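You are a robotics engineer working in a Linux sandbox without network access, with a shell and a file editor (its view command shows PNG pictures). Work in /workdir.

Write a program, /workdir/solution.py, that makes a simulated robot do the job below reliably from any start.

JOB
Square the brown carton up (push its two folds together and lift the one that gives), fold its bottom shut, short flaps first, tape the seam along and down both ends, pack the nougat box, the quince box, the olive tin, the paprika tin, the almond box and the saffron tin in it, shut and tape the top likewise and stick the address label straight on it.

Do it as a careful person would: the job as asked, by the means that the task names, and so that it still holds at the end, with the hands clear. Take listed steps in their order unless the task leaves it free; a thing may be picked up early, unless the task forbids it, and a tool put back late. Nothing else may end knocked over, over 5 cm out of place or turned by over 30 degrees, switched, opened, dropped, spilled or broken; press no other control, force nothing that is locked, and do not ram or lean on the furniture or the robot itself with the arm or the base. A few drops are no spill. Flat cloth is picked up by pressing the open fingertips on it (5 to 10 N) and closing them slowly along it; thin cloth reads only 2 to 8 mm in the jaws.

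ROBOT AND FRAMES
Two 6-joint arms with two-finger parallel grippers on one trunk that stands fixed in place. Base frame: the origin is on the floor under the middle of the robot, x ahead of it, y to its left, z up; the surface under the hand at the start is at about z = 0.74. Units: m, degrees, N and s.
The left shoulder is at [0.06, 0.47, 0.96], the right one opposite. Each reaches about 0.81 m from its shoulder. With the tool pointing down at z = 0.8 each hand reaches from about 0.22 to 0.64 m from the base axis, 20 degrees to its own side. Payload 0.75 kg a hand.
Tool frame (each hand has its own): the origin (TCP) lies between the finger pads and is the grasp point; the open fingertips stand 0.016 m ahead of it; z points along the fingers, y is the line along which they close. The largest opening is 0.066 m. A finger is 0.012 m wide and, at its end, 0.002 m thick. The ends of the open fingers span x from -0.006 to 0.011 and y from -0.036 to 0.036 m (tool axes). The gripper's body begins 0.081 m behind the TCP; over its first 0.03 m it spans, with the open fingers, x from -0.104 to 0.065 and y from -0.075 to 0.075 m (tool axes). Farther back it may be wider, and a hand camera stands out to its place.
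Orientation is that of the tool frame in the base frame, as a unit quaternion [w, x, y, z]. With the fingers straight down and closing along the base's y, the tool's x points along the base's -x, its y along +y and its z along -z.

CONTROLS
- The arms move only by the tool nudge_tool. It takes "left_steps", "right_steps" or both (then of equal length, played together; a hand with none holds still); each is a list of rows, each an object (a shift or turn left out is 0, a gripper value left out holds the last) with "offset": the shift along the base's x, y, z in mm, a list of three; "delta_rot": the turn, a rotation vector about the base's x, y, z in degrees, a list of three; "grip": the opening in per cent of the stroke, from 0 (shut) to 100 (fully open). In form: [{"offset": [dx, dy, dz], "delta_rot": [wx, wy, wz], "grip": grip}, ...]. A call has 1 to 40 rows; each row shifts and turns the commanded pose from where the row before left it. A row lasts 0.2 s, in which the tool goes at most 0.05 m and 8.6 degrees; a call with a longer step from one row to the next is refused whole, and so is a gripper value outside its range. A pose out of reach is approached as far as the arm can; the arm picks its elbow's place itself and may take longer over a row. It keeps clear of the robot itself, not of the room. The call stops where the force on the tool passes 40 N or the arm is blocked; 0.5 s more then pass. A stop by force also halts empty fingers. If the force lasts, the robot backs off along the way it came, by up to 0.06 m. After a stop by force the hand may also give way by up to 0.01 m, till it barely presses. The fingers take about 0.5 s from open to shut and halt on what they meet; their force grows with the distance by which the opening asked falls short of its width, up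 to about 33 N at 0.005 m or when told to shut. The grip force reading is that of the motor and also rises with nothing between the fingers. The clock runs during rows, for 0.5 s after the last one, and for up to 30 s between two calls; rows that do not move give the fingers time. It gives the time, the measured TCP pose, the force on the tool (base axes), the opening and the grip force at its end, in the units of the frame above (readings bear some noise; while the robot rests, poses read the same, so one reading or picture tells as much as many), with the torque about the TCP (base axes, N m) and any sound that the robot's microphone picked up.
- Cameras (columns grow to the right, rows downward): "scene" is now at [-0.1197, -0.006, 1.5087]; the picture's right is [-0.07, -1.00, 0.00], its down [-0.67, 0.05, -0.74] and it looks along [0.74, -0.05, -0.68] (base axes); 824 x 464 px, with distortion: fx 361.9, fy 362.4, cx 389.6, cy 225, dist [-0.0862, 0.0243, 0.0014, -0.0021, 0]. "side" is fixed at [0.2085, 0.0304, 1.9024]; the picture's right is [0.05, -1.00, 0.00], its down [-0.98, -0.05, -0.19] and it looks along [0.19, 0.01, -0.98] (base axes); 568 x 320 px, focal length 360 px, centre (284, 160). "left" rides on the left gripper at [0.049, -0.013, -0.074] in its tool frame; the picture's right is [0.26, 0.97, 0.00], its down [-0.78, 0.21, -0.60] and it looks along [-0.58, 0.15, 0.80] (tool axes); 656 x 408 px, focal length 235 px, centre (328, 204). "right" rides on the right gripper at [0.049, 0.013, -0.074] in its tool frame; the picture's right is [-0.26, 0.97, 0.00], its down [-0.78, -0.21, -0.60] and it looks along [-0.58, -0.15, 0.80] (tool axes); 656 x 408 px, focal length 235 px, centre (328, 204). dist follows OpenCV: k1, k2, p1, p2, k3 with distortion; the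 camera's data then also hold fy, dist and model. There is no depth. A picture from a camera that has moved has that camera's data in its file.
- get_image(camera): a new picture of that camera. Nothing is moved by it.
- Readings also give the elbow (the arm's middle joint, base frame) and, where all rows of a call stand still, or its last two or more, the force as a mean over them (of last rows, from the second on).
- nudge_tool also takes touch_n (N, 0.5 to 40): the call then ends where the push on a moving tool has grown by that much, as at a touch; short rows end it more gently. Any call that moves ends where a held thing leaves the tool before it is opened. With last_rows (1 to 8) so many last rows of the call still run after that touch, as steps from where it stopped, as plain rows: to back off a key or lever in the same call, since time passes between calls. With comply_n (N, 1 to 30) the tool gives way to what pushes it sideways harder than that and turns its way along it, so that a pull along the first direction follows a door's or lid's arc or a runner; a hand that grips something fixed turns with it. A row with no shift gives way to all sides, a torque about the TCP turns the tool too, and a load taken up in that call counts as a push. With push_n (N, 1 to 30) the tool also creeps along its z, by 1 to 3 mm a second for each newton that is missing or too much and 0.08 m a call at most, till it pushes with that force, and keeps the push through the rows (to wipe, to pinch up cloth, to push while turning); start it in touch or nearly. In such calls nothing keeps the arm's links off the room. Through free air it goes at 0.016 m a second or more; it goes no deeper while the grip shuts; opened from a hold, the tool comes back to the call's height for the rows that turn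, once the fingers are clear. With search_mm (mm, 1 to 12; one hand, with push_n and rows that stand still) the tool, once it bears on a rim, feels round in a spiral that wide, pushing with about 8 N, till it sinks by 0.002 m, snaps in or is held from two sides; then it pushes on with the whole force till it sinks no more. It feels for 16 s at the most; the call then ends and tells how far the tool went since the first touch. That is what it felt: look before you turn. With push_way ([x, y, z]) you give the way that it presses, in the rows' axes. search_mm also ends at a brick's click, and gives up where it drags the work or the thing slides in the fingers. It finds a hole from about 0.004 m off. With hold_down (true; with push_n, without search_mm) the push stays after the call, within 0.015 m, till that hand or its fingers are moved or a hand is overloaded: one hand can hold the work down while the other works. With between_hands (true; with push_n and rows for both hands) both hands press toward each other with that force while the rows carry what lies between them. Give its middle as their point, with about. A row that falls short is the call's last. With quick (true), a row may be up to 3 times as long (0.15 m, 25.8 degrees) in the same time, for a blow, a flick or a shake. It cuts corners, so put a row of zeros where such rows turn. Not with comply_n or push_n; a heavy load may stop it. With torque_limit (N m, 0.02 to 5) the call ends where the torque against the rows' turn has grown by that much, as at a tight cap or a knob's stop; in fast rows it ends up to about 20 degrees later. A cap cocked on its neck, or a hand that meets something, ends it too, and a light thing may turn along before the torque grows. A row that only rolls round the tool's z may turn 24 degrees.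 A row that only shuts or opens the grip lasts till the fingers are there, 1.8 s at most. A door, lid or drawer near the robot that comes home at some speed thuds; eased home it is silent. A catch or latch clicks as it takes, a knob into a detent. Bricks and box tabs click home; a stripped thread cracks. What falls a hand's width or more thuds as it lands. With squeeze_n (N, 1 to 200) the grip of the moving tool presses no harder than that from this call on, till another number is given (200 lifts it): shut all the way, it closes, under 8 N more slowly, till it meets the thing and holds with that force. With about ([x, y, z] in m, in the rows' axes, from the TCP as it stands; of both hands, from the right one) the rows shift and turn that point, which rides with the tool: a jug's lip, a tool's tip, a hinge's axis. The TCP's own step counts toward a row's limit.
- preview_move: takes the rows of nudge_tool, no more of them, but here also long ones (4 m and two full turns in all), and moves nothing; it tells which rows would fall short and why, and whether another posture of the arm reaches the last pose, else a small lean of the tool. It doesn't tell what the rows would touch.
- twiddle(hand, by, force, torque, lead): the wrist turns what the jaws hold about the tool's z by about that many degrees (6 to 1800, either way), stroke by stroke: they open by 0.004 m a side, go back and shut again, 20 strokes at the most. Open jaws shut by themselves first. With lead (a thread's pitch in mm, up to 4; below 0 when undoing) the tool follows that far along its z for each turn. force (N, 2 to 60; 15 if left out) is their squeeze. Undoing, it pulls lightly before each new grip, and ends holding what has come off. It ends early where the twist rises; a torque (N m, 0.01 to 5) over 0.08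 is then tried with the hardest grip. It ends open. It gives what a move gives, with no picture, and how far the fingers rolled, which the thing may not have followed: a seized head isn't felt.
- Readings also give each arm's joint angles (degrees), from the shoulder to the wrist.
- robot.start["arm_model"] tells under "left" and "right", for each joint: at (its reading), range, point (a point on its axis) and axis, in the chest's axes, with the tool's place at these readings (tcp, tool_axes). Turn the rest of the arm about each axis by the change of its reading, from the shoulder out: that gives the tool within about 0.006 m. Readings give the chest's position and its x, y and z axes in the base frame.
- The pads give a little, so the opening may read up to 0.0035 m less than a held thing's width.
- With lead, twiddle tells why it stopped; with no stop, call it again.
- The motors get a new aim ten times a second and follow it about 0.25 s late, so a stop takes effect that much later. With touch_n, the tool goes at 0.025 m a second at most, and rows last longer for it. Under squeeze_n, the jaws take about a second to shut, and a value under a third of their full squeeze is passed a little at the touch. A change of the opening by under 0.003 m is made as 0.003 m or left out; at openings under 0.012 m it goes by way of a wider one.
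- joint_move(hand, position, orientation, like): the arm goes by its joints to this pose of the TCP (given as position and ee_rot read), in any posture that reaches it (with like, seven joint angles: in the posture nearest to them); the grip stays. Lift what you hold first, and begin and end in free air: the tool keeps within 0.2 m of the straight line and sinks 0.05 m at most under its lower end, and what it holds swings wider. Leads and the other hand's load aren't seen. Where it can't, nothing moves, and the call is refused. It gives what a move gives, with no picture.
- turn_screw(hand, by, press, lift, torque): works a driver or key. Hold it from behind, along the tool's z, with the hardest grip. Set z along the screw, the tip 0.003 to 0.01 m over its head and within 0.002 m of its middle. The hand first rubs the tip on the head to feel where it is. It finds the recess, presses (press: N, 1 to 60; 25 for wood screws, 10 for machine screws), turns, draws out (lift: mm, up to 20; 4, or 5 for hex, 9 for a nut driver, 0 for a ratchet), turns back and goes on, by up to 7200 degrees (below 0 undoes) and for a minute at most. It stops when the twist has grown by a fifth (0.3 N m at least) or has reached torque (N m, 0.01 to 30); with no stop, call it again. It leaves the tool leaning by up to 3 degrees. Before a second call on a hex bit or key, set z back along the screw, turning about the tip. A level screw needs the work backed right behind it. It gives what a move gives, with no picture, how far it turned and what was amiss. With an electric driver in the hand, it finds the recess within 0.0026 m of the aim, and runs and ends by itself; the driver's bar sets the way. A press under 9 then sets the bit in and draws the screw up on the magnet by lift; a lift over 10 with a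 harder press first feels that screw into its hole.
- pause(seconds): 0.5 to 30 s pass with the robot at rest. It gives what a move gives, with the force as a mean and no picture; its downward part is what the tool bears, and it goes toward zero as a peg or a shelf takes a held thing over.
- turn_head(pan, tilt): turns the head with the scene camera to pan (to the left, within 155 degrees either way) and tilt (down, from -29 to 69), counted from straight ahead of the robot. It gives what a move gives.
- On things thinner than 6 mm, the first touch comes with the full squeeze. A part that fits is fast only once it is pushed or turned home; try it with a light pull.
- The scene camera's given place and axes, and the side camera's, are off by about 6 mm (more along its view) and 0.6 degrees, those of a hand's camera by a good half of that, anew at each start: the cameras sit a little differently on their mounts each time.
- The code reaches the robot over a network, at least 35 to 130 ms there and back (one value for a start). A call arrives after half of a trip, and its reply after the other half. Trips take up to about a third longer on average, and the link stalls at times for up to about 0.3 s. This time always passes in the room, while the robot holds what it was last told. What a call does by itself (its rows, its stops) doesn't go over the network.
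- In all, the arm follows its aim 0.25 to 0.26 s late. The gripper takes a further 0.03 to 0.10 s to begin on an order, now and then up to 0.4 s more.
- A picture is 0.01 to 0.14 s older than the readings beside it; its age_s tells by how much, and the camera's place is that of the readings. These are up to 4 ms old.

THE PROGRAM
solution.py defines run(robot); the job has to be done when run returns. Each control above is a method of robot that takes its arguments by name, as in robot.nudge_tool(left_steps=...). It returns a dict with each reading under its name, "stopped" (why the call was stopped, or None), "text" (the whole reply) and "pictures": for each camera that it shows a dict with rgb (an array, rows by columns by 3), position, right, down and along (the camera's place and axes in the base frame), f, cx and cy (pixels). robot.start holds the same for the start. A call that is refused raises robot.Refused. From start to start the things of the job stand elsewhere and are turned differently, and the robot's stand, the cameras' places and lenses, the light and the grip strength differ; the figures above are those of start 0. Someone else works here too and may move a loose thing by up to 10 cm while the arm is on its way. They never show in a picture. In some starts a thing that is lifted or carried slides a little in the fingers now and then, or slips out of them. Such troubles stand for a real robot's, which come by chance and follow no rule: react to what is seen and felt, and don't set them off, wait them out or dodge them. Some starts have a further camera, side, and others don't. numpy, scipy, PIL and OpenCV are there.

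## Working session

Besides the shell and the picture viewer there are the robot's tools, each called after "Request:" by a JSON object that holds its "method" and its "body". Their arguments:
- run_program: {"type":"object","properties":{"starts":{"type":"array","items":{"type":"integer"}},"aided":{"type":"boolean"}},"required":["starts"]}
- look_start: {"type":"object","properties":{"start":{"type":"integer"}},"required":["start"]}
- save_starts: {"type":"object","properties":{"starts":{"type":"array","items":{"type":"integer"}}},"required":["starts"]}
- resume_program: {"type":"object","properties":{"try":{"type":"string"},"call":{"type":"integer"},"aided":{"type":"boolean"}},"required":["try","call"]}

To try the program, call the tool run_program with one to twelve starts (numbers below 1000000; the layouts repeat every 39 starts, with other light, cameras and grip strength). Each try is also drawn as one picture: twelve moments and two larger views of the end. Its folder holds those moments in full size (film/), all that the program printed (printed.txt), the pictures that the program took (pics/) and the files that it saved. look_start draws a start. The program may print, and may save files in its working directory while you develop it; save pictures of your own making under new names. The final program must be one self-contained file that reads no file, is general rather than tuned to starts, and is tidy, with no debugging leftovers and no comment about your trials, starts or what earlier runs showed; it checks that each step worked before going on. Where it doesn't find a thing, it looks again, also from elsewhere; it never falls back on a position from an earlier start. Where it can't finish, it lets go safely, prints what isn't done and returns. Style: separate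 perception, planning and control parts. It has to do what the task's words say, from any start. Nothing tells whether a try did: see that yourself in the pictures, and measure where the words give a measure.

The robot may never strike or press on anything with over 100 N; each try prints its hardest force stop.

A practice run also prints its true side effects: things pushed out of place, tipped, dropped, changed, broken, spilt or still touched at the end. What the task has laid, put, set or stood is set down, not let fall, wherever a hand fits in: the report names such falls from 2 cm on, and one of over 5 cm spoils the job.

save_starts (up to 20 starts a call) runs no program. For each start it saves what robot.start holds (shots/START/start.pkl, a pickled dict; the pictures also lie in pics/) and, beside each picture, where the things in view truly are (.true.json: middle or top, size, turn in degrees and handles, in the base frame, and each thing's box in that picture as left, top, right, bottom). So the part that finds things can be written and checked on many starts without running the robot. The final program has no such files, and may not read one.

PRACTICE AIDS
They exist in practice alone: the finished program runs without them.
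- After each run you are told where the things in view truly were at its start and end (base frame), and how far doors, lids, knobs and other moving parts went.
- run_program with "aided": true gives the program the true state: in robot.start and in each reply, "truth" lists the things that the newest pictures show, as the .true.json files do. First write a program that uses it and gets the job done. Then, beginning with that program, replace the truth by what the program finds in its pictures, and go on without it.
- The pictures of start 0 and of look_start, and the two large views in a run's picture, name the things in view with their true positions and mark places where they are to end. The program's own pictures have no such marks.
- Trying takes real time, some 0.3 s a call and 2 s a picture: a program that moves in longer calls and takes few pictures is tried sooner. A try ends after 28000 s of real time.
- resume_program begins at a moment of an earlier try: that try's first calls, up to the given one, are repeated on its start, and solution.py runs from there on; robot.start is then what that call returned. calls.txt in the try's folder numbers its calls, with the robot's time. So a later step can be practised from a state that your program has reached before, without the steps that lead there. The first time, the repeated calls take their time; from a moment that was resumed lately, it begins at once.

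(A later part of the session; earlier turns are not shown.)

```bash
cd /workdir && cat src/b_vision.py; cat dev/vz.py dev/lay.py dev/mock.py
```

```text
# ======================================================================================
# Perception: pictures, and fitting boxes and cylinders to what they show
# ======================================================================================

TABLE = 0.74


def ramp(value, zero, one):
    return np.clip((value - zero) / (one - zero), 0, 1)


def sample(image, uv):
    """The picture's values at places given as rows by columns by 2; zero outside it."""
    uv = np.clip(uv, -99, 9999).astype(np.float32)
    return cv2.remap(image, uv[..., 0], uv[..., 1], cv2.INTER_LINEAR)


def disc(radius):
    return cv2.getStructuringElement(cv2.MORPH_ELLIPSE, (2 * int(radius) + 1,) * 2)


class View:
    """A picture, balanced on the white table, and the place of its camera."""

    def __init__(self, name, picture):
        self.name, self.picture = name, picture
        self.told = Pose(picture["position"], frame(picture["along"], x=np.array(picture["right"], float)))
        self.pose = self.told
        self.joints = None
        self.focal = vec(picture["f"], picture.get("fy", picture["f"]))
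        self.centre = vec(picture["cx"], picture["cy"]) - 0.5
        self.distortion = np.array(picture.get("dist", np.zeros(5)), float)
        self.rgb = picture["rgb"].astype(np.float32)
        self.clear = np.ones(self.rgb.shape[:2], np.float32)
        self.rgb /= self.white()
        r, g, b = cv2.split(cv2.GaussianBlur(self.rgb, (0, 0), 0.7))
        self.value = np.maximum(np.maximum(r, g), b)
        self.saturation = (self.value - np.minimum(np.minimum(r, g), b)) / (self.value + 0.03)
        self.hue = atan2d((g - b) * 0.866, r - (g + b) / 2)

    def white(self):
        table = np.stack(np.meshgrid(np.linspace(0.3, 0.6, 30), np.linspace(-0.6, 0.6, 90), [TABLE]), -1)[:, :, 0]
        for pixels in (sample(self.rgb, self.project(table)).reshape(-1, 3), self.rgb[::4, ::4].reshape(-1, 3)):
            pixels = pixels[pixels.min(1) > np.maximum(0.8 * pixels.max(1), 110)]
            if len(pixels) > 100:
                bluish = pixels[:, 2] / pixels[:, 0]
                pixels = pixels[bluish >= np.percentile(bluish, 30)]
                return np.median(pixels[pixels.min(1) >= np.median(pixels.min(1))], 0)
        return np.float32(215)

    def project(self, points, pose=None):
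        local = (pose or self.pose).inverse() @ points
        flat = local[..., :2] / np.maximum(local[..., 2:], 1e-3)
        if self.distortion.any():
            k1, k2, p1, p2, _ = self.distortion
            square = np.minimum((flat ** 2).sum(-1, keepdims=True), 4)
            skew = 2 * (flat @ (p2, p1))[..., None]
            flat = flat * (1 + k1 * square + k2 * square ** 2 + skew) + square * (p2, p1)
        return flat * self.focal + self.centre

    def hide(self, balls):
        """Marks where the robot, given as balls (x, y, z, radius), is in the picture."""
        height, width = self.clear.shape
        uv = np.stack(np.meshgrid(np.arange(1.5, width, 4), np.arange(1.5, height, 4)), -1)
        flat = cv2.undistortPoints(((uv - self.centre) / self.focal).reshape(-1, 1, 2), np.eye(3), self.distortion)
        rays = np.c_[flat[:, 0], np.ones(len(flat))]
        rays /= np.linalg.norm(rays, axis=1, keepdims=True)
        middles = self.pose.inverse() @ balls[:, :3]
        grazing = (middles ** 2).sum(1) - balls[:, 3] ** 2
        hit = (rays @ middles[grazing > 0].T > np.sqrt(grazing[grazing > 0])).any(1)
        self.clear = cv2.resize(np.float32(~hit).reshape(uv.shape[:2]), (width, height))

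    def tint(self, hue, width, least, most=2.0):
        """How well each pixel has this hue, and a saturation between least and most."""
        return np.float32(ramp(np.abs(wrap(self.hue - hue)), width + 5, width - 1)
                          * ramp(self.saturation, least - 0.05, least + 0.05)
                          * ramp(self.saturation, most + 0.05, most - 0.05))

    def on_plane(self, image, middle, radius, cell):
        """The picture as seen from above on the level plane through middle: x along rows, y down."""
        steps = np.arange(-round(radius / cell), round(radius / cell) + 1) * cell
        uv = self.project(np.stack(np.meshgrid(steps, steps, [0]), -1)[:, :, 0] + middle)
        return sample(image, uv) * sample(self.clear, uv)


class Box:
    """A box with these half sizes."""
    CORNERS = np.array(list(itertools.product((-1, 1), repeat=3)), float)
    EDGES = [(np.eye(3)[a], np.eye(3)[(a + 1) % 3] * i, np.eye(3)[(a + 2) % 3] * j)
             for a in range(3) for i in (-1, 1) for j in (-1, 1)]

    def __init__(self, pose, half):
        self.pose, self.half = pose, np.array(half, float)

    def corners(self):
        return self.pose @ (self.CORNERS * self.half)

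    def edges(self, eye, step):
        """In its own axes, for an eye there: points on the edges in sight, their direction, and the way out."""
        found = [np.zeros((0, 9))]
        for along, one, other in self.EDGES:
            facing = sum(eye @ side > abs(self.half @ side) for side in (one, other))
            count = int(2 * (self.half @ along) / step)
            if count and (facing == 1 or facing == 2 and self.half.min() > 0.004):
                middle = (one + other) * self.half
                out = unit(cross(along, middle - eye) if facing == 1 else one + other)
                points = middle + np.outer((np.arange(count) + 0.5) / count * 2 - 1, along * self.half)
                found.append(np.c_[points, np.tile(np.r_[along, out * np.sign(out @ middle)], (count, 1))])
        return np.split(np.concatenate(found), 3, axis=1)

    def blocks(self, eye, points, beyond=False):
        """Which rays from the eye meet it before their point (or, with beyond, anywhere)."""
        start, way = (eye - self.pose.p) @ self.pose.R, (points - eye) @ self.pose.R + 1e-12
        near, far = (-self.half - start) / way, (self.half - start) / way
        enters, leaves = np.minimum(near, far).max(1), np.maximum(near, far).min(1)
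        return (enters < leaves) & (leaves > 0) & (beyond | (enters < 1))

    def distance(self, points):
        outside = np.abs(self.pose.inverse() @ points) - self.half
        return np.linalg.norm(np.maximum(outside, 0), axis=-1) + np.minimum(outside.max(-1), 0)


class Cylinder(Box):
    """A cylinder about its z."""
    CORNERS = np.array([(cosd(a), sind(a), z) for a in range(0, 360, 20) for z in (-1, 1)])

    def __init__(self, pose, radius, half_height):
        super().__init__(pose, (radius, radius, half_height))

    def edges(self, eye, step):
        radius, _, height = self.half
        angles = np.linspace(0, 360, max(8, int(2 * np.pi * radius / step)), endpoint=False)
        out = np.c_[cosd(angles), sind(angles), 0 * angles]
        found = []
        for end in (-1, 1):
            rim, along = out * radius + Z * end * height, np.cross(Z, out)
            way = np.cross(along, rim - eye)
            way *= np.sign((way * rim).sum(1, keepdims=True)) / np.linalg.norm(way, axis=1, keepdims=True)
            found.append(np.c_[rim, along, way][(end * eye[2] > height) | (out @ eye > radius)])
            grazing = np.degrees(np.arccos(radius / max(norm(eye[:2]), radius)))
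            side = heading(atan2d(eye[1], eye[0]) + end * grazing)
            found += [np.r_[side * radius + Z * z, Z, side][None] for z in np.arange(step - height, height, step)]
        return np.split(np.concatenate(found), 3, axis=1)

    def blocks(self, eye, points, beyond=False):
        start, way = (eye - self.pose.p) @ self.pose.R, (points - eye) @ self.pose.R + 1e-12
        square = (way[:, :2] ** 2).sum(1)
        nearest = -(way[:, :2] @ start[:2]) / square
        chord = np.sqrt(np.maximum(nearest ** 2 - (start[:2] @ start[:2] - self.half[0] ** 2) / square, 0))
        low, high = np.sort([(-self.half[2] - start[2]) / way[:, 2], (self.half[2] - start[2]) / way[:, 2]], axis=0)
        enters, leaves = np.maximum(low, nearest - chord), np.minimum(high, nearest + chord)
        return (enters < leaves) & (leaves > 0) & (beyond | (enters < 1))

    def distance(self, points):
        local = self.pose.inverse() @ points
        outside = np.stack([np.linalg.norm(local[..., :2], axis=-1), np.abs(local[..., 2])], -1) - self.half[1:]
        return np.linalg.norm(np.maximum(outside, 0), axis=-1) + np.minimum(outside.max(-1), 0)


class Edge:
    """A straight piece of an outline, with the way out of the thing."""

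    def __init__(self, start, end, out):
        self.pose, self.length = Pose(start, frame(end - start, x=out)), norm(end - start)

    def edges(self, eye, step):
        out = unit(cross(Z, eye))
        along = np.linspace(0.1, 0.9, 12)[:, None] * Z * self.length
        return along, 0 * along + Z, 0 * along + out * np.sign(out[0])

    def blocks(self, eye, points, beyond=False):
        return np.zeros(len(points), bool)


class Outline:
    """Points on the edges of some parts that a view should show, and the edges found near them."""

    def __init__(self, parts, view, only=None, screens=()):
        eye, rows = view.pose.p, []
        for i in range(len(parts)) if only is None else only:
            pose = parts[i].pose
            local, along, out = parts[i].edges(pose.inverse() @ eye, max(4 * norm(pose.p - eye) / view.focal[0], 0.003))
            rows.append(np.c_[np.full(len(local), i), local, pose @ local, along @ pose.R.T, out @ pose.R.T])
        index, local, points, along, out = np.split(np.concatenate(rows), [1, 4, 7, 10], axis=1)
        uv = view.project(points)
        tangent = view.project(points + along * 1e-4) - uv
        normal = tangent[:, ::-1] * (1, -1) / (np.linalg.norm(tangent, axis=1, keepdims=True) + 1e-12)
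        normal *= np.sign(((view.project(points + out * 1e-4) - uv) * normal).sum(1, keepdims=True))
        keep = (points - eye) @ view.pose.R[:, 2] > 0.02
        if len(uv):
            keep &= sample(view.clear, uv[None])[0] > 0.99
        keep &= ~np.any([part.blocks(eye, points + out * 0.0012) for part in [*parts, *screens]], axis=0)
        self.view, self.index, self.local = view, index[keep, 0].astype(int), local[keep]
        self.points, self.uv, self.normal = points[keep], uv[keep], normal[keep]
        self.rim = ~np.any([part.blocks(eye, (points + out * 0.003)[keep], True) for part in parts], axis=0)
        self.offset, self.strength = np.zeros((2, keep.sum()))

    def search(self, reach, tint=None):
        """Seeks within reach pixels across each edge: on the rim for the end of the tint, else for any step."""
        if not len(self.uv):
            return self
        steps = np.arange(-reach - 3, reach + 4)
        across = self.uv[:, None] + self.normal[:, None] * steps[:, None]
        lines = [across + self.normal[:, None, ::-1] * (side, -side) for side in (-1.3, 0, 1.3)]
        colour = sum(sample(self.view.rgb, line) for line in lines) / 3

        def step_in(values):
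            return (values[:, 4:-2] + values[:, 5:-1] - values[:, 2:-4] - values[:, 1:-5]) / 2

        change = step_in(colour)
        strength = np.linalg.norm(change, axis=2) / (colour[:, 3:-3].mean(2) + 0.25) * 2.5
        if tint is not None:
            fading = -step_in(sum(sample(tint, line) for line in lines) / 3)
            strength = np.where(self.rim[:, None], fading * (1 + 0.2 * np.tanh(strength)), strength * (reach <= 4))
            change = change - 0.85 * change.mean(2, keepdims=True) * self.rim[:, None, None]
        strength = strength * (sample(self.view.clear, across)[:, 3:-3] > 0.99)
        best = (strength * (1 - 0.35 * np.abs(steps[3:-3]) / (reach + 1))).argmax(1)
        rows = np.arange(len(best))
        window = colour[rows[:, None], best[:, None] + np.arange(7)]
        slope = np.maximum(np.einsum("nsc,nc->ns", np.diff(window, axis=1), change[rows, best]), 0) ** 2 + 1e-12
        self.offset = best - reach + slope @ np.arange(-2.5, 3) / slope.sum(1)
        self.strength = np.minimum(strength[rows, best], 1)
        return self

    def misses(self, parts, pose=None):
        """How many pixels each point, as these parts have it, lies off the edge found for it."""
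        axes, places = np.array([part.pose.R for part in parts]), np.array([part.pose.p for part in parts])
        points = places[self.index] + np.einsum("nij,nj->ni", axes[self.index], self.local)
        return ((self.view.project(points, pose) - self.uv) * self.normal).sum(1) - self.offset


def fit(model, guess, spread, views, tint=None, reaches=(10, 6, 3, 2), cameras=None, screens=(), prior=None):
    """Adjusts the numbers of a model till its edges lie on those in the views.

    model turns the numbers into parts, cameras (if given) into the views' poses; spread tells how
    far each may be off. Returns them and the share of the rim that was found where it should be.
    """
    x, spread = np.array(guess, float), np.array(spread, float)
    prior = x.copy() if prior is None else prior
    tints = [tint and tint(view) for view in views]

    def misses(x):
        parts, poses = model(x), cameras(x) if cameras else [None] * len(views)
        return np.concatenate([outline.misses(parts, pose) for outline, pose in zip(outlines, poses)])

    for reach in reaches:
        for view, pose in zip(views, cameras(x) if cameras else ()):
            view.pose = pose
        outlines = [Outline(model(x), view, screens=screens).search(reach, t) for view, t in zip(views, tints)]
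        trust = ramp(np.concatenate([outline.strength for outline in outlines]), 0.15, 0.5)
        left = misses(x)
        slopes = np.array([(misses(x + d * 1e-3) - left) / 1e-3 for d in np.diag(spread)]).T
        move = np.zeros(len(x))
        for scale in np.linspace(max(reach / 2, 0.7), max(reach / 6, 0.7), 6):
            weighted = slopes.T * trust / (1 + ((left + slopes @ move) / scale) ** 2) / (4 + scale ** 2)
            move = -np.linalg.solve(weighted @ slopes + np.eye(len(x)), weighted @ left + (x - prior) / spread)
        x = x + move * spread
    for view, pose in zip(views, cameras(x) if cameras else ()):
        view.pose = pose
    return x, support(model(x), views, tint, screens)


def support(parts, views, tint=None, screens=()):
    """The share of the parts' rim that the views show where it should be."""
    outlines = [Outline(parts, view, screens=screens).search(3, tint and tint(view)) for view in views]
    found = sum((o.rim & (o.strength > 0.25) & (np.abs(o.offset) < 1.5)).sum() for o in outlines)
    return found / max(sum(o.rim.sum() for o in outlines), 20)


def match(view, likeness, model, middle, radius, yaws, cell=0.003, unlike=0):
    """Seeks a thing within radius of middle, by its likeness in each pixel.

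    model turns (x, y, yaw) into parts, of which the first so many are unlike the thing.
    Returns the best (x, y, yaw) and its score, 1 at best.
    """
    eye, shadows = view.pose.p, []
    for yaw in yaws:
        rays = [part.corners() - eye for part in model(vec(*middle[:2], yaw))]
        shadows.append([(eye + r * (middle[2] - eye[2]) / np.minimum(r[:, 2:], -0.02) - middle)[:, :2] for r in rays])
    border = 0.012
    half = int(np.ceil((max(np.abs(s).max() for shadow in shadows for s in shadow) + border) / cell)) + 1
    seen = view.on_plane(2 * likeness - 1, middle, (round(radius / cell) + half) * cell, cell)
    best = (-9.0, None)
    for yaw, shadow in zip(yaws, shadows):
        inside = np.zeros((2 * half + 1,) * 2, np.float32)
        for i, points in reversed(list(enumerate(shadow))):
            cv2.fillConvexPoly(inside, cv2.convexHull(np.int32((points / cell + half) * 16)), int(i >= unlike), shift=4)
        ring = cv2.dilate(inside, disc(border / cell)) - inside
        scores = cv2.matchTemplate(seen, 0.6 * inside / inside.sum() - 0.4 * ring / ring.sum(), cv2.TM_CCORR)
        _, score, _, place = cv2.minMaxLoc(scores)
        if score > best[0]:
            best = (score, vec(*(middle[:2] + (np.array(place) - len(scores) // 2) * cell), yaw))
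    return best[1], best[0]


def match_edges(view, model, guess, radius, turn, screens=(), cell=0.002):
    """The (x, y, yaw) near the guess at which the model's edges lie best on edges of the picture."""
    blur = max(0.6 * cell * view.focal[0] / norm(view.pose.p - model(guess)[0].pose.p), 0.8)
    soft = np.log(cv2.GaussianBlur(view.rgb, (0, 0), blur) + 0.15)
    slopes = [cv2.Sobel(soft, -1, 1 - k, k) * view.clear[..., None] * blur / 8 for k in (0, 1)]
    steps = np.arange(-radius, radius + 1e-6, cell)
    shifts = np.array([(x, y, 0) for x in steps for y in steps])
    best = (-1.0, guess)
    for yaw in guess[2] + np.arange(-turn, turn + 1, 4):
        outline = Outline(model(vec(*guess[:2], yaw)), view, screens=screens)
        if len(outline.uv) > 10:
            uv = view.project(outline.points + shifts[:, None])
            across, along = (np.linalg.norm(sum(sample(slopes[k], uv) * way[:, k:k + 1] for k in (0, 1)), axis=2)
                             for way in (outline.normal, outline.normal[:, ::-1] * (1, -1)))
            scores = np.clip((across - along) / 0.1, -0.3, 1).mean(1)
            if scores.max() > best[0]:
                best = (scores.max(), vec(*(guess[:2] + shifts[scores.argmax(), :2]), yaw))
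    return best[1], best[0]
"""offline helpers: from vz import *"""
import sys,glob,json,pickle,time
sys.path.insert(0,'/workdir/dev')
exec(''.join(open(f).read() for f in sorted(glob.glob('/workdir/src/[a-g]*.py'))))
from lay import truth
np.set_printoptions(precision=1,suppress=True,linewidth=200)
def mm(v): return (np.asarray(v)*1000).round().astype(int).tolist()
def load(f):
    p=json.load(open(f[:-4]+'.json')); p['rgb']=cv2.imread(f)[...,::-1]; return p
def draw(view,things,box=None,k=2,size=None,reach=0,tint=None):
    im=np.uint8(np.clip(view.rgb*215*(.6+.4*view.clear[...,None]),0,255))[...,::-1]; O=[Outline(p,view) for p in things]
    if box is None:
        uv=np.concatenate([o.uv for o in O]+[np.zeros((0,2))]); uv=uv if len(uv) else np.array([[0,0],[600,400.]]); c=(uv.min(0)+uv.max(0))/2; r=(uv.max(0)-uv.min(0))/2+8
        s=np.array(size or (2*r*k)); r=s/2*max(2*r/s); box=np.r_[c-r,c+r]
    box=np.array(box,float); k=size[0]/(box[2]-box[0]) if size else k; size=size or tuple(int(x) for x in (box[2:]-box[:2])*k)
    im=cv2.warpAffine(np.ascontiguousarray(im),np.array([[k,0,-k*box[0]],[0,k,-k*box[1]]]),size,flags=cv2.INTER_CUBIC)
    for o in O:
        for u,r in zip(o.uv,o.rim): cv2.circle(im,tuple(((u-box[:2])*k).round().astype(int).tolist()),1,(255,0,255) if r else (255,255,0),-1)
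    return im
def montage(ims,cols,out='/workdir/tmp/a.png',names=()):
    for im,n in zip(ims,names): cv2.putText(im,str(n),(3,14),0,.5,(0,0,255),1)
    ims=ims+[ims[0]*0]*(-len(ims)%cols); cv2.imwrite(out,np.vstack([np.hstack(ims[i:i+cols]) for i in range(0,len(ims),cols)]))
def shot(s,cam):
    st=pickle.load(open(f'/workdir/shots/{s}/start.pkl','rb')); v=View(cam,st['pictures'][cam])
    v.hide(np.concatenate([arm_balls(h,np.delete(st[h+'_joint angles'],2),.066) for h in HANDS])); return v
def survey(run):
    V,T,ml,mr=pickle.load(open(f'/workdir/runs/{run}/views.pkl','rb')); s=int(run.split('start')[1])
    E=Eyes(pickle.load(open(f'/workdir/shots/{s%39}/start.pkl','rb'))); E.mounts={'left':Pose(**ml),'right':Pose(**mr)}
    for v in V: v['pic']['rgb']=cv2.imdecode(v['pic']['rgb'],1)
    def mk(i): v=V[i]; return E.view(v['name'],v['pic'],v['q'],np.concatenate([arm_balls(h,v['q'][h]+E.zero(h),.066) for h in HANDS]))
    return E,V,T,mk
RUNS=['071_start%d'%s for s in (17,3,35,2,14)]
def free_sizes():
    i0=Outline.__init__
    def init(s,parts,*a,**k): i0(s,parts,*a,**k); s.h0=np.array([p.half for p in parts])+1e-9
    def misses(s,parts,pose=None):
        A,P,H=[np.array(x) for x in zip(*[(p.pose.R,p.pose.p,p.half+1e-9) for p in parts])]
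        return ((s.view.project(P[s.index]+np.einsum("nij,nj->ni",A[s.index],s.local*(H/s.h0)[s.index]),pose)-s.uv)*s.normal).sum(1)-s.offset
    Outline.__init__,Outline.misses=init,misses
def rooms():
    o={}
    for s,(th,n,g) in pickle.load(open('/workdir/tmp/rooms.pkl','rb')).items():
        r=Room(); r.things|={k:[Box(Pose(p,R),h) if t=='Box' else Cylinder(Pose(p,R),h[0],h[2]) for t,p,R,h in P] for k,P in th.items() if k not in('table','platform')}; o[s]=(r,Carton(*n,LYING),Pose(**g))
    return o
import json,glob
def truth(s):
    T={}
    for f in glob.glob(f'/workdir/shots/{s}/pics/*.true.json'):
        for t in json.load(open(f))['things']: T[t['name']]=t
    return T
if __name__=='__main__':
  for s in range(39):
    T=truth(s); o='%2d'%s
    for n in ('brown carton','goods board','green tape gun','label feeder','address label','carton leaflet'):
        t=T.get(n); o+=' |%d %d %d'%(t['centre'][0]*100+.5,round(t['centre'][1]*100),t['yaw']) if t else ' |-'
    print(o)
  for s in (0,2,5): print({n:t['size'] for n,t in truth(s).items() if n in('goods board','green tape gun','label feeder','carton leaflet','nougat box','brown carton')})
  print(set(n for s in range(39) for n in truth(s) if 'brown' not in n))
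"""kinematic dry run of solution.py: mock.py START"""
import sys,os,json,pickle,glob,runpy,numpy as np
from scipy.spatial.transform import Rotation as Rot
S=runpy.run_path('/workdir/solution.py'); s=sys.argv[1] if len(sys.argv)>1 else '17'
st=pickle.load(open(f'/workdir/shots/{s}/start.pkl','rb')); T={}
for f in glob.glob(f'/workdir/shots/{s}/pics/*.true.json'):
    for t in json.load(open(f))['things']: T[t['name']]=t
if len(sys.argv)>2 and 'panels' in S:
    x,y,yaw,up=eval(sys.argv[2]); Rm=S['rot_z'](yaw)@S['rot_x'](90*up); K=S['Pose'](np.array([x,y,.859 if up<0 else .7925])-Rm@np.array([0,0,.0735]),Rm)
    for n in [n for n in T if n.startswith('brown')]: del T[n]
    for n,c in S['panels'](90,{}).items(): T[n]={'name':n,'centre':K@c,'yaw':yaw,'tilt':0,**({} if n=='brown carton' else {'now':0 if 'flap' in n else 90})}
T.setdefault('green tape gun',{'name':'green tape gun','centre':[0.424,-0.265,0.769],'yaw':0.0,'tilt':0,'foot_top_z':[0,0]})
st['truth']=list(T.values())
class Refused(Exception): pass
class R:
    Refused=Refused
    def __init__(s):
        s.start=st; s.t=0; s.w={h:.066 for h in S['HANDS']}; s.n=0; s.warn={}
        s.q={h:np.delete(st[h+'_joint angles'],2) for h in S['HANDS']}; s.P={h:S['forward'](h,s.q[h]) for h in S['HANDS']}
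        if len(sys.argv)>3:
            A=pickle.load(open(glob.glob(f'/workdir/runs/{sys.argv[3]}*/state.pkl')[0],'rb')); A=A[max(t for t in A if len(sys.argv)<5 or t<=float(sys.argv[4]))][0]
            s.q={h:A[h]['q'] for h in A}; s.P={h:S['forward'](h,s.q[h]) for h in S['HANDS']}; s.n=0; st.update(s.reply())
    def reply(s):
        r={'stopped':None,'text':'','time_s':s.t,'truth':st['truth'],'head pan, tilt':st['head pan, tilt']}; s.n+=1
        for h,q in s.q.items():
            P=S['forward'](h,q); r|={h+'_position':P.p,h+'_ee_rot':np.roll(Rot.from_matrix(P.R).as_quat(),1),h+'_joint angles':np.insert(q,2,0),h+'_ft_force':[0,0,0],h+'_ft_torque':[0,0,0],h+'_gripper_width':s.w[h],h+'_grip_force':0,h+'_mean force':[0,0,0]}
        return r
    def nudge_tool(s,left_steps=None,right_steps=None,**k):
        if left_steps and right_steps: assert len(left_steps)==len(right_steps)
        for h,rows in (('left',left_steps),('right',right_steps)):
            for r in rows or []:
                d=np.array(r.get('offset',[0,0,0]))/1000; w=np.array(r.get('delta_rot',[0,0,0.])); assert np.linalg.norm(d)<=.05 and np.linalg.norm(w)<=8.6 and len(rows)<=40
                s.P[h]=S['Pose'](s.P[h].p+d,S['from_rotvec'](w)@s.P[h].R); q=S['inverse'](h,s.P[h],s.q[h])
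                if q is not None: s.q[h]=q
                if S['platform_clearance'](s.P[h])<-.003 or (s.P[h]@S['HAND_HULL'][:-2])[:,2].min()<.745: s.warn.setdefault((s.n,h),s.P[h].p.round(2).tolist())
                if 'grip' in r: s.w[h]=r['grip']*.00066
        s.t+=.5+.2*len(left_steps or right_steps); return s.reply()
    def joint_move(s,hand,position,orientation,like):
        s.q[hand]=np.delete(like,2); s.P[hand]=S['forward'](hand,s.q[hand]); s.t+=3; return s.reply()
    def pause(s,seconds): s.t+=seconds; return s.reply()
    def turn_head(s,pan,tilt): return s.reply()
    def get_image(s,camera): return {'pictures':{camera:st['pictures'][camera]},'truth':st['truth'],'stopped':None}
os.makedirs('/tmp/mock',exist_ok=True); os.chdir('/tmp/mock'); open('log.txt','w').close(); r=R(); S['run'](r); print('mock ok',r.n,'calls',round(r.t),'s','hull',r.warn, [l.strip()[:150] for l in open('log.txt') if l.startswith(('none','!!'))])
```

```bash
cd /workdir && cat tmp/steps.py
```

```text
def corner_at(point,R): return Pose(point-R@vec(-.006,0,TIP),R)
def diamond(B,u,th,sl,lead,tl,tr,inset=0.):
    """both tools on the two folds; B the lower right hinge"""
    v=cross(Z,u); e=u*cosd(th-sl)+Z*sind(th-sl); A=B+.21*(-u*cosd(sl)+Z*sind(sl)); D=B+.14*e; d=unit(D-A)
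    n=u*sind(th-sl)-Z*cosd(th-sl)
    return (corner_at(A-u*.003+Z*.002+d*lead+inset*.3*e,frame(-Z*cosd(tl)+u*sind(tl),y=v)),corner_at(D+u*.003-d*lead-inset*e,frame(-Z*cosd(tr)-u*sind(tr),y=-v)))
def shape(th):
    s=np.clip((th-45)/75,0,2); return s*24,17+min(70,45*np.clip((th-30)/80,0,2)),20+25*np.clip((th-30)/60,0,1)
def squeeze_path(B,u,ths,leads,inset=0.):
    P=[diamond(B+u*.05*(1-cosd(th)),u,th,shape(th)[0],ld,*shape(th)[1:],inset) for th,ld in zip(ths,leads)]
    return [p[0] for p in P],[p[1] for p in P]
def pop_open(b,C,u):
    v=cross(Z,u)
    RL=frame(-Z*cosd(17)+u*sind(17),y=v); RR=frame(-Z*cosd(20)-u*sind(20),y=-v)
    L=at_tips(C-u*0.118+Z*0.0035,RL); R=at_tips(C+u*0.260+Z*0.0075,RR)
    b.go(L+Z*0.08,R+Z*0.08,grip={'right':0.066,'left':.066}); b.go([L+Z*0.02,L+Z*0.003],[R+Z*0.02,R+Z*0.003]); b.go(L,R); b.settle('right','left')
    b.go([L+u*0.010,L+u*0.022],[R-u*0.010,R-u*0.026+Z*.003],step=0.005,free=False,say=True)
    d0=norm(b.left.pose.p-b.right.pose.p); print('corners',mm((b.left.pose@vec(-.006,0,TIP)-C)@np.c_[u,v,Z]),mm((b.right.pose@vec(-.006,0,TIP)-C)@np.c_[u,v,Z]))
    for i in range(3,9):
        b.go(L+u*(0.022+.002*i),R-u*(0.026+.003*i)+Z*(.003+.01*i),step=0.005,free=False); d=norm(b.left.pose.p-b.right.pose.p)
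        if d0-d>.005: break
    b.say(*HANDS)

def stand_path(K,th,mid,yaw,gam=30,sx=1,bend=20,at=.02):
    e=vec(cosd(th),0,sind(th)); hinge=vec(at,-.049,.0055+.14*e[2]); cen=vec(0,0,.0035)+.07*e
    def rel(a):
        d=vec(0,cosd(a),-sind(a)); return Pose(hinge-d*.052,frame(d*cosd(gam)-X*sind(gam),x=X*sx))
    out=[]
    for s in np.linspace(0,1,13):
        y0=atan2d(K.R[1,0],K.R[0,0]); R=rot_z(y0+wrap(yaw-y0)*s*s)@rot_x(-90*s)
        c=(K@cen)*(1-s)+mid*s; Ks=Pose(c-R@cen,R); Ks.p[2]+=.74+.004*sind(180*s)-(Ks@vec(0,.119,0))[2]
        out.append(Ks@rel(max(0,bend-90*s*.8)))
    return out

def touch(point,n,R):
    """fingertip ends against the face with outward normal n"""
    a=n@R[:,0]; return Pose(point-R@vec(.0025,0,TIP)+n*.0085*abs(a),R)
def box(K,th=90):
    """middle of the walls on the table, unit vectors along and across"""
    m=K@(vec(0,0,.0035)+.07*vec(cosd(th),0,sind(th))); u=unit(K.R[:,0]*vec(1,1,0)); return m,u,cross(Z,u)
def flap_path(hinge,inw,angs,rs,tilts,camin=True):
    out=[]
    for a,r,t in zip(angs,rs,tilts):
        d=Z*cosd(a)+inw*sind(a); n=Z*sind(a)-inw*cosd(a)
        out.append(touch(hinge+d*r+n*.0015,n,frame(-Z*cosd(t)+inw*sind(t),x=inw if camin else -inw)))
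    return out

def within_reach(hand,point,z,span=.575):
    """z leant away from the shoulder until the wrist is within reach"""
    away=unit((point-SHOULDER[hand])*vec(1,1,0)); z=unit(z)
    for _ in range(60):
        if norm(point-z*(HAND_LENGTH+TIP)-SHOULDER[hand])<span: break
        z=unit(z+away*.02)
    return z
def fold_path(hand,hinge,inw,angs,tilt=(35,12),side=0,r=.052,tq=.3,x=None,a0=0):
    own=unit(cross(Z,inw)); own*=np.sign(own@(SHOULDER[hand]-hinge)); P=[];F=[]
    for a in angs:
        d=Z*cosd(a)+inw*sind(a); n=Z*sind(a)-inw*cosd(a); t=np.interp(a,(0,100),tilt); p=hinge+d*r+n*.0015
        z=within_reach(hand,p,-Z*cosd(t)+inw*sind(t)-own*np.tan(np.radians(side)))
        if a<-t: n=-(Z*sind(t)+inw*cosd(t)); p=hinge+d*.07+z*(.07-r)+n*.0015
        R=frame(z,x=inw if x is None else x); P.append(Pose(p-R@vec(.0025,0,TIP)+n*(.0085*abs(n@R[:,0])+.002*abs(n@R[:,1])),R)); F.append(wrench(-n*np.interp(a,(a0,a0+45),(0,tq))/r,z*TIP))
    return P,F
def pair(L,R): return dict(left=L[0],right=R[0],push={'left':L[1],'right':R[1]})
def solve(hand,poses,flipped=False):
    q=inverse(hand,poses[0])
    if q is None: return -99,None
    q=q0=flip(q) if flipped else q; margin=99
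    for P in poses:
        q=inverse(hand,P,q)
        if q is None: return -99,None
        margin=min(margin,joint_margin(q),abs(q[4])-10,q[2]-25,platform_clearance(P)*1000)
    return margin,q0
def choose(b,hand,options,flips=(False,)):
    R=[(min(mg,15)-.01*np.abs(q-b.arms[hand].q).max(),i,q,mg) for i,P in enumerate(options) for f in flips for mg,q in [solve(hand,P,f)] if q is not None]
    if not R: raise Failure('no way')
    s,i,q,mg=max(R,key=lambda r:r[0]); print('choose',hand,i,q.round(),round(mg)); return options[i],q
def rolled(P,a=180): return [Pose(p.p,p.R@rot_z(a)) for p in P]
GR0=Pose(vec(-.178,.0355,-.004),rot_y(-42)@DOWN); GR=GR0-X*.005
def seam(b):
    K,th,fl=truth_carton(b); m,u,w=box(K,th); t=-u*np.sign(u[0]); return m+Z*.0505,t,cross(t,Z)
def hold_pose(top,t,left,s=.06,off=0.,skew=30,lean=40):
    d=left*cosd(skew)+t*sind(skew); R=frame(-Z*cosd(lean)-d*sind(lean),x=-Z)
    return Pose(top+t*s+left*off-R@vec(.011,0,TIP),R)
def take_gun(b):
    b.pic('scene','side'); g=b.T.get('green tape gun') or {'centre':[.424,-.265],'yaw':0}; print(g['centre'],g['yaw']); G=Pose(vec(*g['centre'][:2],.769),rot_z(g['yaw']))@Pose(vec(.14,-.052,0),np.eye(3)); P=G@GR0; back=-P.R[:,2]
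    jgo(b,'right',P+back*0.06+Z*.1,True); b.go(right=[P+back*0.06,P+back*0.03],grip={'right':0.036}); b.go(right=P); b.settle('right'); print(b.grip('right',0,squeeze_n=200))
    b.go(right=P+Z*0.2,step=0.02,free=False,say=True)
def gun_move(b,stops,t,**k):
    """stops: (roller's centre, force it exerts, phi)"""
    G=[gunpose(p,phi,t) for p,f,phi in stops]; P=[g@GR for g in G]
    F=[wrench(Z*2.8,g@vec(-.12,.052,0)-p.p)+wrench(s[1],g.p-p.p) for g,p,s in zip(G,P,stops)]
    ok=b.go(right=P,push={'right':F},**{'step':.008,'free':False,**k}); a=b.right; r=(a.pose@GR.inverse()).p
    print('t%d roller'%b.reply['time_s'],mm(r),'sh',mm(G[-1].p-r),'F',a.force.round().astype(int).tolist(),'M',(a.torque*100).round().astype(int).tolist(),'w%.1f'%(a.opening*1000),'Lsh',mm(b.left.shortfall),b.reply.get('sound') or ''); return ok

def yaw_to(b,mid,uyaw,zgrip=.105):
    K,th,fl=truth_carton(b); m,u,w=box(K,th); w=w*np.sign(w[0]); u=u*np.sign(u[1])
    G=Pose(m+Z*zgrip-w*.0715,frame(-Z,y=w))
    turn=wrap(uyaw-atan2d(u[1],u[0]),180); shift=(mid-m)*vec(1,1,0)
    P=[G+Z*.04,G]+[G.turned(rot_z(turn*s),m)+shift*s+Z*.002 for s in np.linspace(0,1,9)]; P,q=choose(b,'left',[P,rolled(P)])
    b.go(b.left.goal+Z*.05,Pose([.36,-.25,1.0],DOWN)); b.travel({'left':q},grip={'left':.03}); b.go(left=P[1]); b.grip('left',0)
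    b.go(left=P[2:],step=.015,free=False,say=True); b.grip('left',.03); b.go(left=b.left.goal+Z*.04)
def long_flaps(b):
    K,th,fl=truth_carton(b); m,u,w=box(K,th); w=w*np.sign(w[1]); u=u*np.sign(u[0])
    def paths(A,tq=.3): return pair(*[fold_path(h,m+Z*.049+s*w*.0715,-s*w,A,(45,35),0,.052,tq,x=s*w) for h,s in (('left',1),('right',-1))])
    p=paths([0]); L,R=p['left'][0],p['right'][0]
    b.travel({h:inverse(h,P) for h,P in (('left',L+w*.04+Z*.05),('right',R-w*.04+Z*.05))},grip={h:.03 for h in HANDS}); b.go(L+w*.015,R-w*.015); b.settle(*HANDS)
    b.go(**paths((0,10,20,35,50,70,90)),step=.008,free=False,say=True)
def hand_over(b):
    top,t,left=seam(b)
    H=hold_pose(top,t,left,.06,0,35,42); print(both('left',H)); r=.0715-.033*sind(35)
    arc=lambda a: left*r*(1-sind(a))+Z*r*cosd(a)
    b.go(left=[b.left.goal+arc(70),b.left.goal+arc(45),b.left.goal+arc(20)+Z*.02],push={'left':0*Z},step=.012)
    jgo(b,'left',H+arc(35)+Z*.02,grip={'left':.066}); top,t,left=seam(b); H=hold_pose(top,t,left,.06,0,35,42); b.go(left=H+arc(38)); b.settle('left')
    A=(50,60,70,80,90); b.go(left=[H+arc(a) for a in A],push={'left':[wrench((-Z*sind(a)-left*cosd(a))*(a-45)/45*6,H.R[:,2]*TIP) for a in A]},step=.008,free=False,say=True)
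    b.go(left=H,push={'left':wrench(-Z*17,H.R[:,2]*TIP)},free=False,say=True)
    b.go(right=[b.right.goal,b.right.goal+Z*.05-left*.04,b.right.goal+Z*.08-left*.12],push={'right':0*Z},step=.015); b.say('left')
def tape_far(b):
    top,t,left=seam(b); p=top-t*.135-Z*.045; wall=top-t*(.108+.012)-Z*.045
    jgo(b,'right',gunpose(p+Z*.095,60,t)@GR,free=False)
    gun_move(b,[(wall-t*.015+Z*.095,0*t,60),(wall-t*.015,0*t,60)],t,step=.02,free=True); b.settle('right')
    gun_move(b,[(wall,0*t,60),(wall,t*3,60),(wall+Z*.04,t*3,60)]+[(top-t*.108+(-t*cosd(a)+Z*sind(a))*.012,(t*cosd(a)*2-Z*sind(a)*4),60) for a in (0,30,60,90)]+[(top-t*.04+Z*.012,-Z*4,56)],t)
def pin(b):
    top,t,left=seam(b); H=hold_pose(top,t,left,.04,.053,-15,45)
    b.go(left=[b.left.goal,b.left.goal+Z*.015+left*.03,H+Z*.012],push={'left':0*Z}); top,t,left=seam(b); H=hold_pose(top,t,left,.04,.053,-15,45)
    b.go(left=[H+Z*.004,H,H],push={'left':[0*Z,-Z*3,wrench(-Z*15,H.R[:,2]*TIP)]},free=False,say=True)
def roll_path(m,w,m2,start=186,up=.002):
    u=cross(w,Z); c0=m+Z*up; c1=m2-Z*up; L=[];R=[]
    keys=[(0,0,c0[2],4),(0,0,.89,4)]+[(a/180,a,np.interp(a,(0,25,90,180),(.905,.918,.91,.85)),np.interp(a,(110,180),(4,10))) for a in range(0,181,10)]+[(1,180,.81,13),(1,180,c1[2]-.004,13)]
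    for s,a,z,tilt in keys:
        c=(c0+(c1-c0)*s)*vec(1,1,0)+Z*z
        L.append(corner_at(c+w*.073,frame(-w,y=rot(w,start+a)@u)@rot_y(tilt))); R.append(corner_at(c-w*.073-Z*.009,frame(w,x=-Z)@rot_y(35)))
    return {'left':L,'right':R}
def put_gun(b):
    G=Pose(vec(.424,-.265,.769),rot_z(0))@Pose(vec(.14,-.052,0),np.eye(3)); P=G@GR; back=-P.R[:,2]
    b.go(right=b.right.goal+Z*.02-Y*.06,push={'right':Z*2.8},free=False); print(b.travel({'right':flip(inverse('right',P+Z*.2))},free=False),b.right.q)
    b.go(right=P+Z*.02,push={'right':wrench(Z*2.8,G@vec(-.12,.052,0)-P.p)}); b.settle('right'); b.go(right=[P+Z*.003,P],push={'right':[b.right.push,NO_PUSH]},step=.006,free=False,say=True)
    b.grip('right',.036); b.go(right=[P+back*.03,P+back*.06+Z*.1]); b.T={}; b.pic('side'); print(b.T.get('green tape gun'))
def turn_over(b,m2):
    K,th,fl=truth_carton(b); m,u,w=box(K,th); w=w*np.sign(w[1]); N={'left':w,'right':-w}
    P=roll_path(m,w,m2); print(solve('left',P['left'],True),solve('right',P['right']),[mm(min((p@HAND_HULL)[:,2].min() for p in P[h])) for h in HANDS])
    q={h:inverse(h,P[h][0]+N[h]*.035+Z*.01) for h in HANDS}; q['left']=flip(q['left']); print(q)
    up={h:q[h]-vec(0,10,5,0,0,0) for h in HANDS}; print([mm(forward(h,up[h]).p) for h in HANDS]); print(b.travel(up,grip={'left':.066,'right':0}),b.travel(q)); b.move({h:P[h][0]+N[h]*.012 for h in HANDS}); b.settle(*HANDS); b.say(*HANDS)
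    F=lambda h,p,f:wrench(-N[h]*f,p.R[:,2]*TIP)
    b.go(P['left'][0],P['right'][0],step=.004,free=False,say=True)
    b.go(P['left'][0],P['right'][0],push={h:F(h,P[h][0],8) for h in HANDS},free=False,say=True); truth_carton(b)
    for a,z in ((1,3),(3,8),(8,13),(13,18),(18,22),(22,23)):
        if not b.go(P['left'][a:z],P['right'][a:z],push={h:[F(h,p,8) for p in P[h][a:z]] for h in HANDS},step=.012,turn=5,free=False,say=True): return
        truth_carton(b)
    b.go(P['left'][-1],P['right'][-1],push={h:0*Z for h in HANDS},free=False); b.move({h:[P[h][-1]+N[h]*.02,P[h][-1]+N[h]*.04+Z*.15] for h in HANDS}); truth_carton(b)

def upright(b):
    K,th,fl=truth_carton(b); m,u,w=box(K,th); u=u*np.sign(u[0]); return m,u,cross(Z,u)
def splay(b,long,A):
    m,u,w=upright(b); out={'left':w,'right':-w} if long else {'left':u,'right':-u}; half,hz,tq,tilt=(.0715,.049,.3,-25) if long else (.1065,.045,.15,-8)
    def paths(A,tq=tq): return pair(*[fold_path(h,m+Z*hz+out[h]*half,out[h],A,(tilt,tilt),0,.052,tq,x=w if long else -out[h]) for h in HANDS])
    p=paths([0]); S={h:p[h][0]-out[h]*.014 for h in HANDS}
    q={h:inverse(h,S[h]+Z*.04) for h in HANDS}; print(q); b.travel(q,grip={h:.03 for h in HANDS}); b.move(S); b.settle(*HANDS)
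    b.go(**paths(list(range(0,A,15))+[A]),step=.008,free=False,say=True); b.insist(*HANDS); b.robot.pause(seconds=4); b.say(*HANDS); truth_carton(b)
    b.go(**paths((A-15,A-35,A-55),0),step=.012,free=False); b.move({h:b.arms[h].goal+Z*.06 for h in HANDS}); truth_carton(b)

GOODS={'nougat box':(.100,.042,.024),'quince box':(.066,.046,.034),'olive tin':(.066,.044,.030),'paprika tin':(.05,.036,.04),'almond box':(.06,.04,.036),'saffron tin':(.042,.034,.024)}
SPOTS={'nougat box':(.055,-.004,.748,0),'quince box':(0,-.028,.744,.012),'olive tin':(-.056,.022,.748,-.012),'paprika tin':(0,.037,.744,-.010),'almond box':(0,-.028,.778,.008),'saffron tin':(0,.035,.784,-.004)}
def pack(b,name,m,u,w,squeeze=10):
    L,W,H=GOODS[name]; su,sw,floor,off=SPOTS[name]; g=b.T[name]
    rel=at_tips(vec(off,0,H/2-.014),frame(-Z*cosd(12)-X*sind(12),x=X))
    opts=[[Pose(g['centre'],rot_z(g['yaw']+a))@rel+Z*z for z in (.06,0)] for a in (0,180)]
    P,q=choose(b,'left',opts)
    b.travel({'left':q},grip={'left':min(.066,W+.018)}); b.go(left=P[1]+Z*.025); b.settle('left'); b.go(left=P[1],step=.012); print(name,b.grip('left',0,squeeze_n=squeeze),b.reply['left_grip_force'])
    b.go(left=P[1]+Z*.08,step=.02,say=True)
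    tilt=np.sign(su)*17; R=rot(w,-tilt)@np.c_[w,-u,Z]; c=m*vec(1,1,0)+u*su+w*sw+Z*(floor+.004+H/2*cosd(tilt)+W/2*abs(sind(tilt)))
    Q=Pose(c,R)@rel; Q0=Pose(c-u*su*.9+Z*.035,np.c_[w,-u,Z])@rel; top=Q0+Z*(.96-Q0.p[2]); print(solve('left',[top,Q0,Q]))
    b.travel({'left':b.left.wanted-vec(0,16,0,0,-12,0)}); b.travel({'left':inverse('left',top)}); b.settle('left'); b.go(left=Q0,step=.02,say=True)
    b.go(left=[Q+Z*.012,Q],step=.01,free=False,say=True); b.pic('left'); b.grip('left',W+.008); b.go(left=[Q+Z*.02,Q0+Z*.02,top],step=.02); b.T={}; b.pic('left','side','scene'); t=b.T.get(name)
    print('   at',t and (mm((np.array(t['centre'])-m*vec(1,1,0))@np.c_[u,w,Z]),wrap(t['yaw']-atan2d(w[1],w[0]),180),t['tilt']),mm((su,sw,floor+H/2)))

def short_top(b):
    m,u,w=upright(b)
    def paths(A,tq=.15): return pair(fold_path('left',m+Z*.045+u*.1065,-u,A,(4,2),0,.03,tq,x=u),fold_path('right',m+Z*.045-u*.1065,u,A,(20,15),0,.03,tq,x=u))
    p=paths([0]); S={'left':p['left'][0]+u*.016,'right':p['right'][0]-u*.016}
    q={h:inverse(h,S[h]+Z*.055) for h in HANDS}; print(q); b.travel(q,grip={h:.03 for h in HANDS}); b.move(S); b.settle(*HANDS); b.say(*HANDS)
    b.go(**paths((0,15,30,45,60,75,90,105,120,133)),step=.006,free=False,say=True); b.robot.pause(seconds=8); truth_carton(b)
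    b.go(**paths((110,80,60),0),step=.01,free=False); b.move({h:b.arms[h].goal+Z*.06 for h in HANDS}); truth_carton(b)
def long_top(b):
    m,u,w=upright(b); out={'left':w,'right':-w}
    def paths(A,tq=.3): return pair(*[fold_path(h,m+Z*.049+out[h]*.0715,-out[h],A,(45,35),0,.052,tq,x=out[h],a0=-73) for h in HANDS])
    p=paths([-75]); S={h:p[h][0]+out[h]*.02 for h in HANDS}; B={h:S[h]-S[h].R[:,2]*.035 for h in HANDS}
    q={h:inverse(h,B[h]+Z*.05) for h in HANDS}; print(q); b.travel(q); b.move({h:[B[h],S[h]] for h in HANDS}); b.settle(*HANDS); b.say(*HANDS)
    for A in ((-75,-60,-45,-30),(-15,0,15,30),(50,70,90)): b.go(**paths(A),step=.008,free=False,say=True); truth_carton(b)
def tape_near(b):
    top,t,left=seam(b)
    gun_move(b,[(top+t*.03+Z*.012,-Z*4+t*2,48),(top+t*.108+Z*.012,-Z*4+t*2,40),(top+t*.123+Z*.012,t*2,39),(top+t*.125,t*1-Z*2,38),(top+t*.123-Z*.015,-Z*2,38),(top+t*.12-Z*.02,-Z*2-t*3,38),(top+t*.12-Z*.055,-Z*2-t*3,38)],t); gsay(b,GR,'scene')
    gun_move(b,[(top+t*.135-Z*.05,0*t,42),(top+t*.145-Z*.02,0*t,44),(top+t*.14+Z*.06,0*t,48)],t,step=.015)

def fold2(hinge,inw,stops,R,k,rest=0):
    """stops: (angle, radius); k: N m per degree"""
    P=[];F=[]; z=R[:,2]; lean=atan2d(z@inw,-z[2])
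    for a,r in stops:
        d=Z*cosd(a)+inw*sind(a); n=Z*sind(a)-inw*cosd(a); p=hinge+d*r
        if a<-lean:
            n=-(Z*sind(lean)+inw*cosd(lean)); p=hinge+d*.07+z*(.07-r)
        P.append(Pose(p-R@vec(.0025,0,TIP)+n*(.0015+.0085*abs(n@R[:,0])+.002*abs(n@R[:,1])),R))
        F.append(wrench(-n*k*min(a-rest,.22*max(a,0)+24)/r,z*TIP))
    return P,F
def short_top(b):
    m,u,w=upright(b); out={'left':u,'right':-u}
    R={'left':frame(-Z-w*np.tan(np.radians(20)),x=w),'right':frame(-Z*cosd(22)+u*sind(22),x=u)}
    def paths(S,k=.0028): return pair(*[fold2(m+Z*.045+out[h]*.1065,-out[h],S,R[h],k) for h in HANDS])
    p=paths([(0,.055)]); S={h:p[h][0]+out[h]*.018 for h in HANDS}
    q={h:inverse(h,S[h]+Z*.04) for h in HANDS}; print(q); b.travel(q,grip={h:0 for h in HANDS}); b.move(S); b.settle(*HANDS); b.say(*HANDS)
    b.go(**paths([(0,.055),(20,.055),(45,.055)]),step=.006,free=False,say=True); truth_carton(b)
    b.go(**paths([(65,.048),(90,.04),(110,.04),(133,.042)]),step=.006,free=False,say=True); b.robot.pause(seconds=8); truth_carton(b)
    b.go(**paths([(110,.04),(80,.04),(60,.04)],0),step=.01,free=False); b.move({h:b.arms[h].goal+Z*.06 for h in HANDS}); truth_carton(b)
def long_top(b):
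    m,u,w=upright(b); out={'left':w,'right':-w}
    D={'left':w*cosd(25)-u*sind(25),'right':-w}; R={h:frame(-Z*cosd(45)-D[h]*sind(45),x=-Z) for h in HANDS}
    def paths(A,k=.0058): return pair(*[fold2(m+Z*.049+out[h]*.0715,-out[h],[(a,.052) for a in A],R[h],k,-73) for h in HANDS])
    p=paths([-75]); S={h:p[h][0]+out[h]*.02 for h in HANDS}; B={h:S[h]-S[h].R[:,2]*.035 for h in HANDS}
    print([solve(h,[B[h]+Z*.05,S[h]]+paths(range(-75,91,15))[h]) for h in HANDS])
    q={h:inverse(h,B[h]+Z*.05) for h in HANDS}; b.travel(q); b.move({h:[B[h],S[h]] for h in HANDS}); b.settle(*HANDS); b.say(*HANDS)
    for A in ((-75,-60,-45,-30),(-15,0,15,30),(50,70,90)): b.go(**paths(A),step=.008,free=False,say=True); K,th,fl=truth_carton(b)
    assert min([a for n,a in fl.items() if "top" in n] or [90])>70 or MOCK

def pin(b,skew=25):
    top,t,left=seam(b); H=hold_pose(top,t,left,.04,.053,skew,45); print(both('left',H))
    b.go(left=[b.left.goal,b.left.goal+Z*.015+left*.03,H+Z*.012],push={'left':0*Z}); b.grip('left',.012); top,t,left=seam(b); H=hold_pose(top,t,left,.04,.053,skew,45)
    b.go(left=[H+Z*.004,H,H],push={'left':[0*Z,-Z*3,wrench(-Z*15,H.R[:,2]*TIP)]},free=False,say=True)
def tape_near(b):
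    top,t,left=seam(b)
    for S in ([(top+t*.03+Z*.012,-Z*4+t*2,48)],[(top+t*.108+Z*.012,-Z*4+t*2,40)],[(top+t*.123+Z*.012,t*2,39),(top+t*.125,t*1-Z*2,38),(top+t*.123-Z*.015,-Z*2,38)],[(top+t*.12-Z*.02,-Z*2-t*3,38),(top+t*.12-Z*.055,-Z*2-t*3,38)]):
        gun_move(b,S,t); b.pic('side','scene')
    gun_move(b,[(top+t*.135-Z*.05,0*t,42),(top+t*.145-Z*.02,0*t,44),(top+t*.14+Z*.06,0*t,48)],t,step=.015)
def lsay(b,*cams):
    b.T.pop('address label',None); b.pic(*(cams or ('scene','side'))); t=b.T.get('address label'); print('   label',t and (mm(t['centre']),mm(t['size']),t['yaw'],t['tilt'],mm(t['foot_top_z'])))
def label_pick(b,c,yaw,pitch=35):
    h=heading(yaw+90); tip=c-h*.033; opts=[]
    for s in (1,-1):
        P=at_tips(tip,frame(h*cosd(pitch)-Z*sind(pitch),y=s*Z)); opts.append([P-h*.035+Z*.06,P-h*.035,P,P+h*.023+Z*.057,P+h*.023+Z*.12])
    P,q=choose(b,'right',opts,(False,True)); b.travel({'right':q},grip={'right':.03}); b.go(right=P[1]); b.settle('right'); b.go(right=P[2],step=.01); b.settle('right'); b.pic('right')
    print(b.grip('right',0,squeeze_n=200)); b.pic('right'); b.go(right=P[3],step=.006,free=False,say=True); lsay(b,'scene','side','right'); b.go(right=P[4],step=.015,say=True); lsay(b,'scene','side','right')
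    return np.sign(P[0].R[2,1])
def label_stick(b,s,pitch=25):
    top,t,left=seam(b); u=-t; c=top-left*.034; R=frame(u*cosd(pitch)-Z*sind(pitch),y=s*Z)
    P=[at_tips(c+u*(.045-.078*cosd(a))+Z*(.078*sind(a)+.003),R) for a in (30,20,10,0)]; print(solve('right',[P[0]+Z*.06]+P),solve('right',[P[0]+Z*.06]+P,True))
    b.travel({'right':inverse('right',P[0]+Z*.07,b.right.q)}); b.go(right=P[0]+Z*.015); b.settle('right'); lsay(b)
    b.go(right=P,step=.005,free=False,say=True); lsay(b,'scene','side','right')
    RL=frame(-Z*cosd(35)-left*sind(35),x=-Z); W=lambda a:Pose(c+u*a-RL@vec(.011,0,TIP),RL); f=wrench(-Z*4,RL[:,2]*TIP)
    jgo(b,'left',W(.02)+Z*.06,grip={'left':.02}); b.go(left=W(.02)+Z*.008); b.settle('left'); b.go(left=[W(.02),W(.02)],push={'left':[0*Z,f]},step=.004,free=False,say=True); lsay(b,'scene','side','left')
    b.grip('right',.008); b.go(right=P[-1]-u*.04+Z*.004,step=.005,free=False,say=True); b.go(right=P[-1]-u*.07+Z*.08); lsay(b,'scene','side','left')
    b.go(left=[W(-.03),W(.03)],step=.008,free=False,say=True); b.go(left=[W(.03),W(.03)+Z*.1+left*.05],push={'left':0*Z}); lsay(b,'scene','side','left')

GR=GR0; PW,PT=5,7
def tape_far(b):
    top,t,left=seam(b); p=top-t*.135-Z*.045; wall=top-t*(.108+.012)-Z*.045
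    jgo(b,'right',gunpose(p+Z*.095,60,t)@GR,free=False)
    gun_move(b,[(wall-t*.015+Z*.095,0*t,60),(wall-t*.015,0*t,60)],t,step=.02,free=True); b.settle('right'); gsay(b,GR,'scene','right')
    gun_move(b,[(wall,0*t,60),(wall,t*PW,60),(wall+Z*.04,t*PW,60)],t)
    gun_move(b,[(top-t*.108+(-t*cosd(a)+Z*sind(a))*.012,(t*cosd(a)*PW-Z*sind(a)*PT),60) for a in (0,30,60,90)],t)
    gun_move(b,[(top-t*.04+Z*.012,-Z*PT,56)],t); gsay(b,GR,'scene','right')
def tape_near(b):
    top,t,left=seam(b)
    for S in ([(top+t*.03+Z*.012,-Z*PT+t*2,48)],[(top+t*.1+Z*.012,-Z*PT+t*2,40)],[(top+t*.108+(t*sind(a)+Z*cosd(a))*.012,-t*sind(a)*PW-Z*cosd(a)*PT*.7+(t*cosd(a)-Z*sind(a))*2,38) for a in (0,30,60,90)],[(top+t*.12-Z*.055,-Z*2-t*PW,38)]):
        gun_move(b,S,t); b.pic('side','scene')
    gun_move(b,[(top+t*.135-Z*.05,0*t,42),(top+t*.145-Z*.02,0*t,44),(top+t*.14+Z*.06,0*t,48)],t,step=.015)
```

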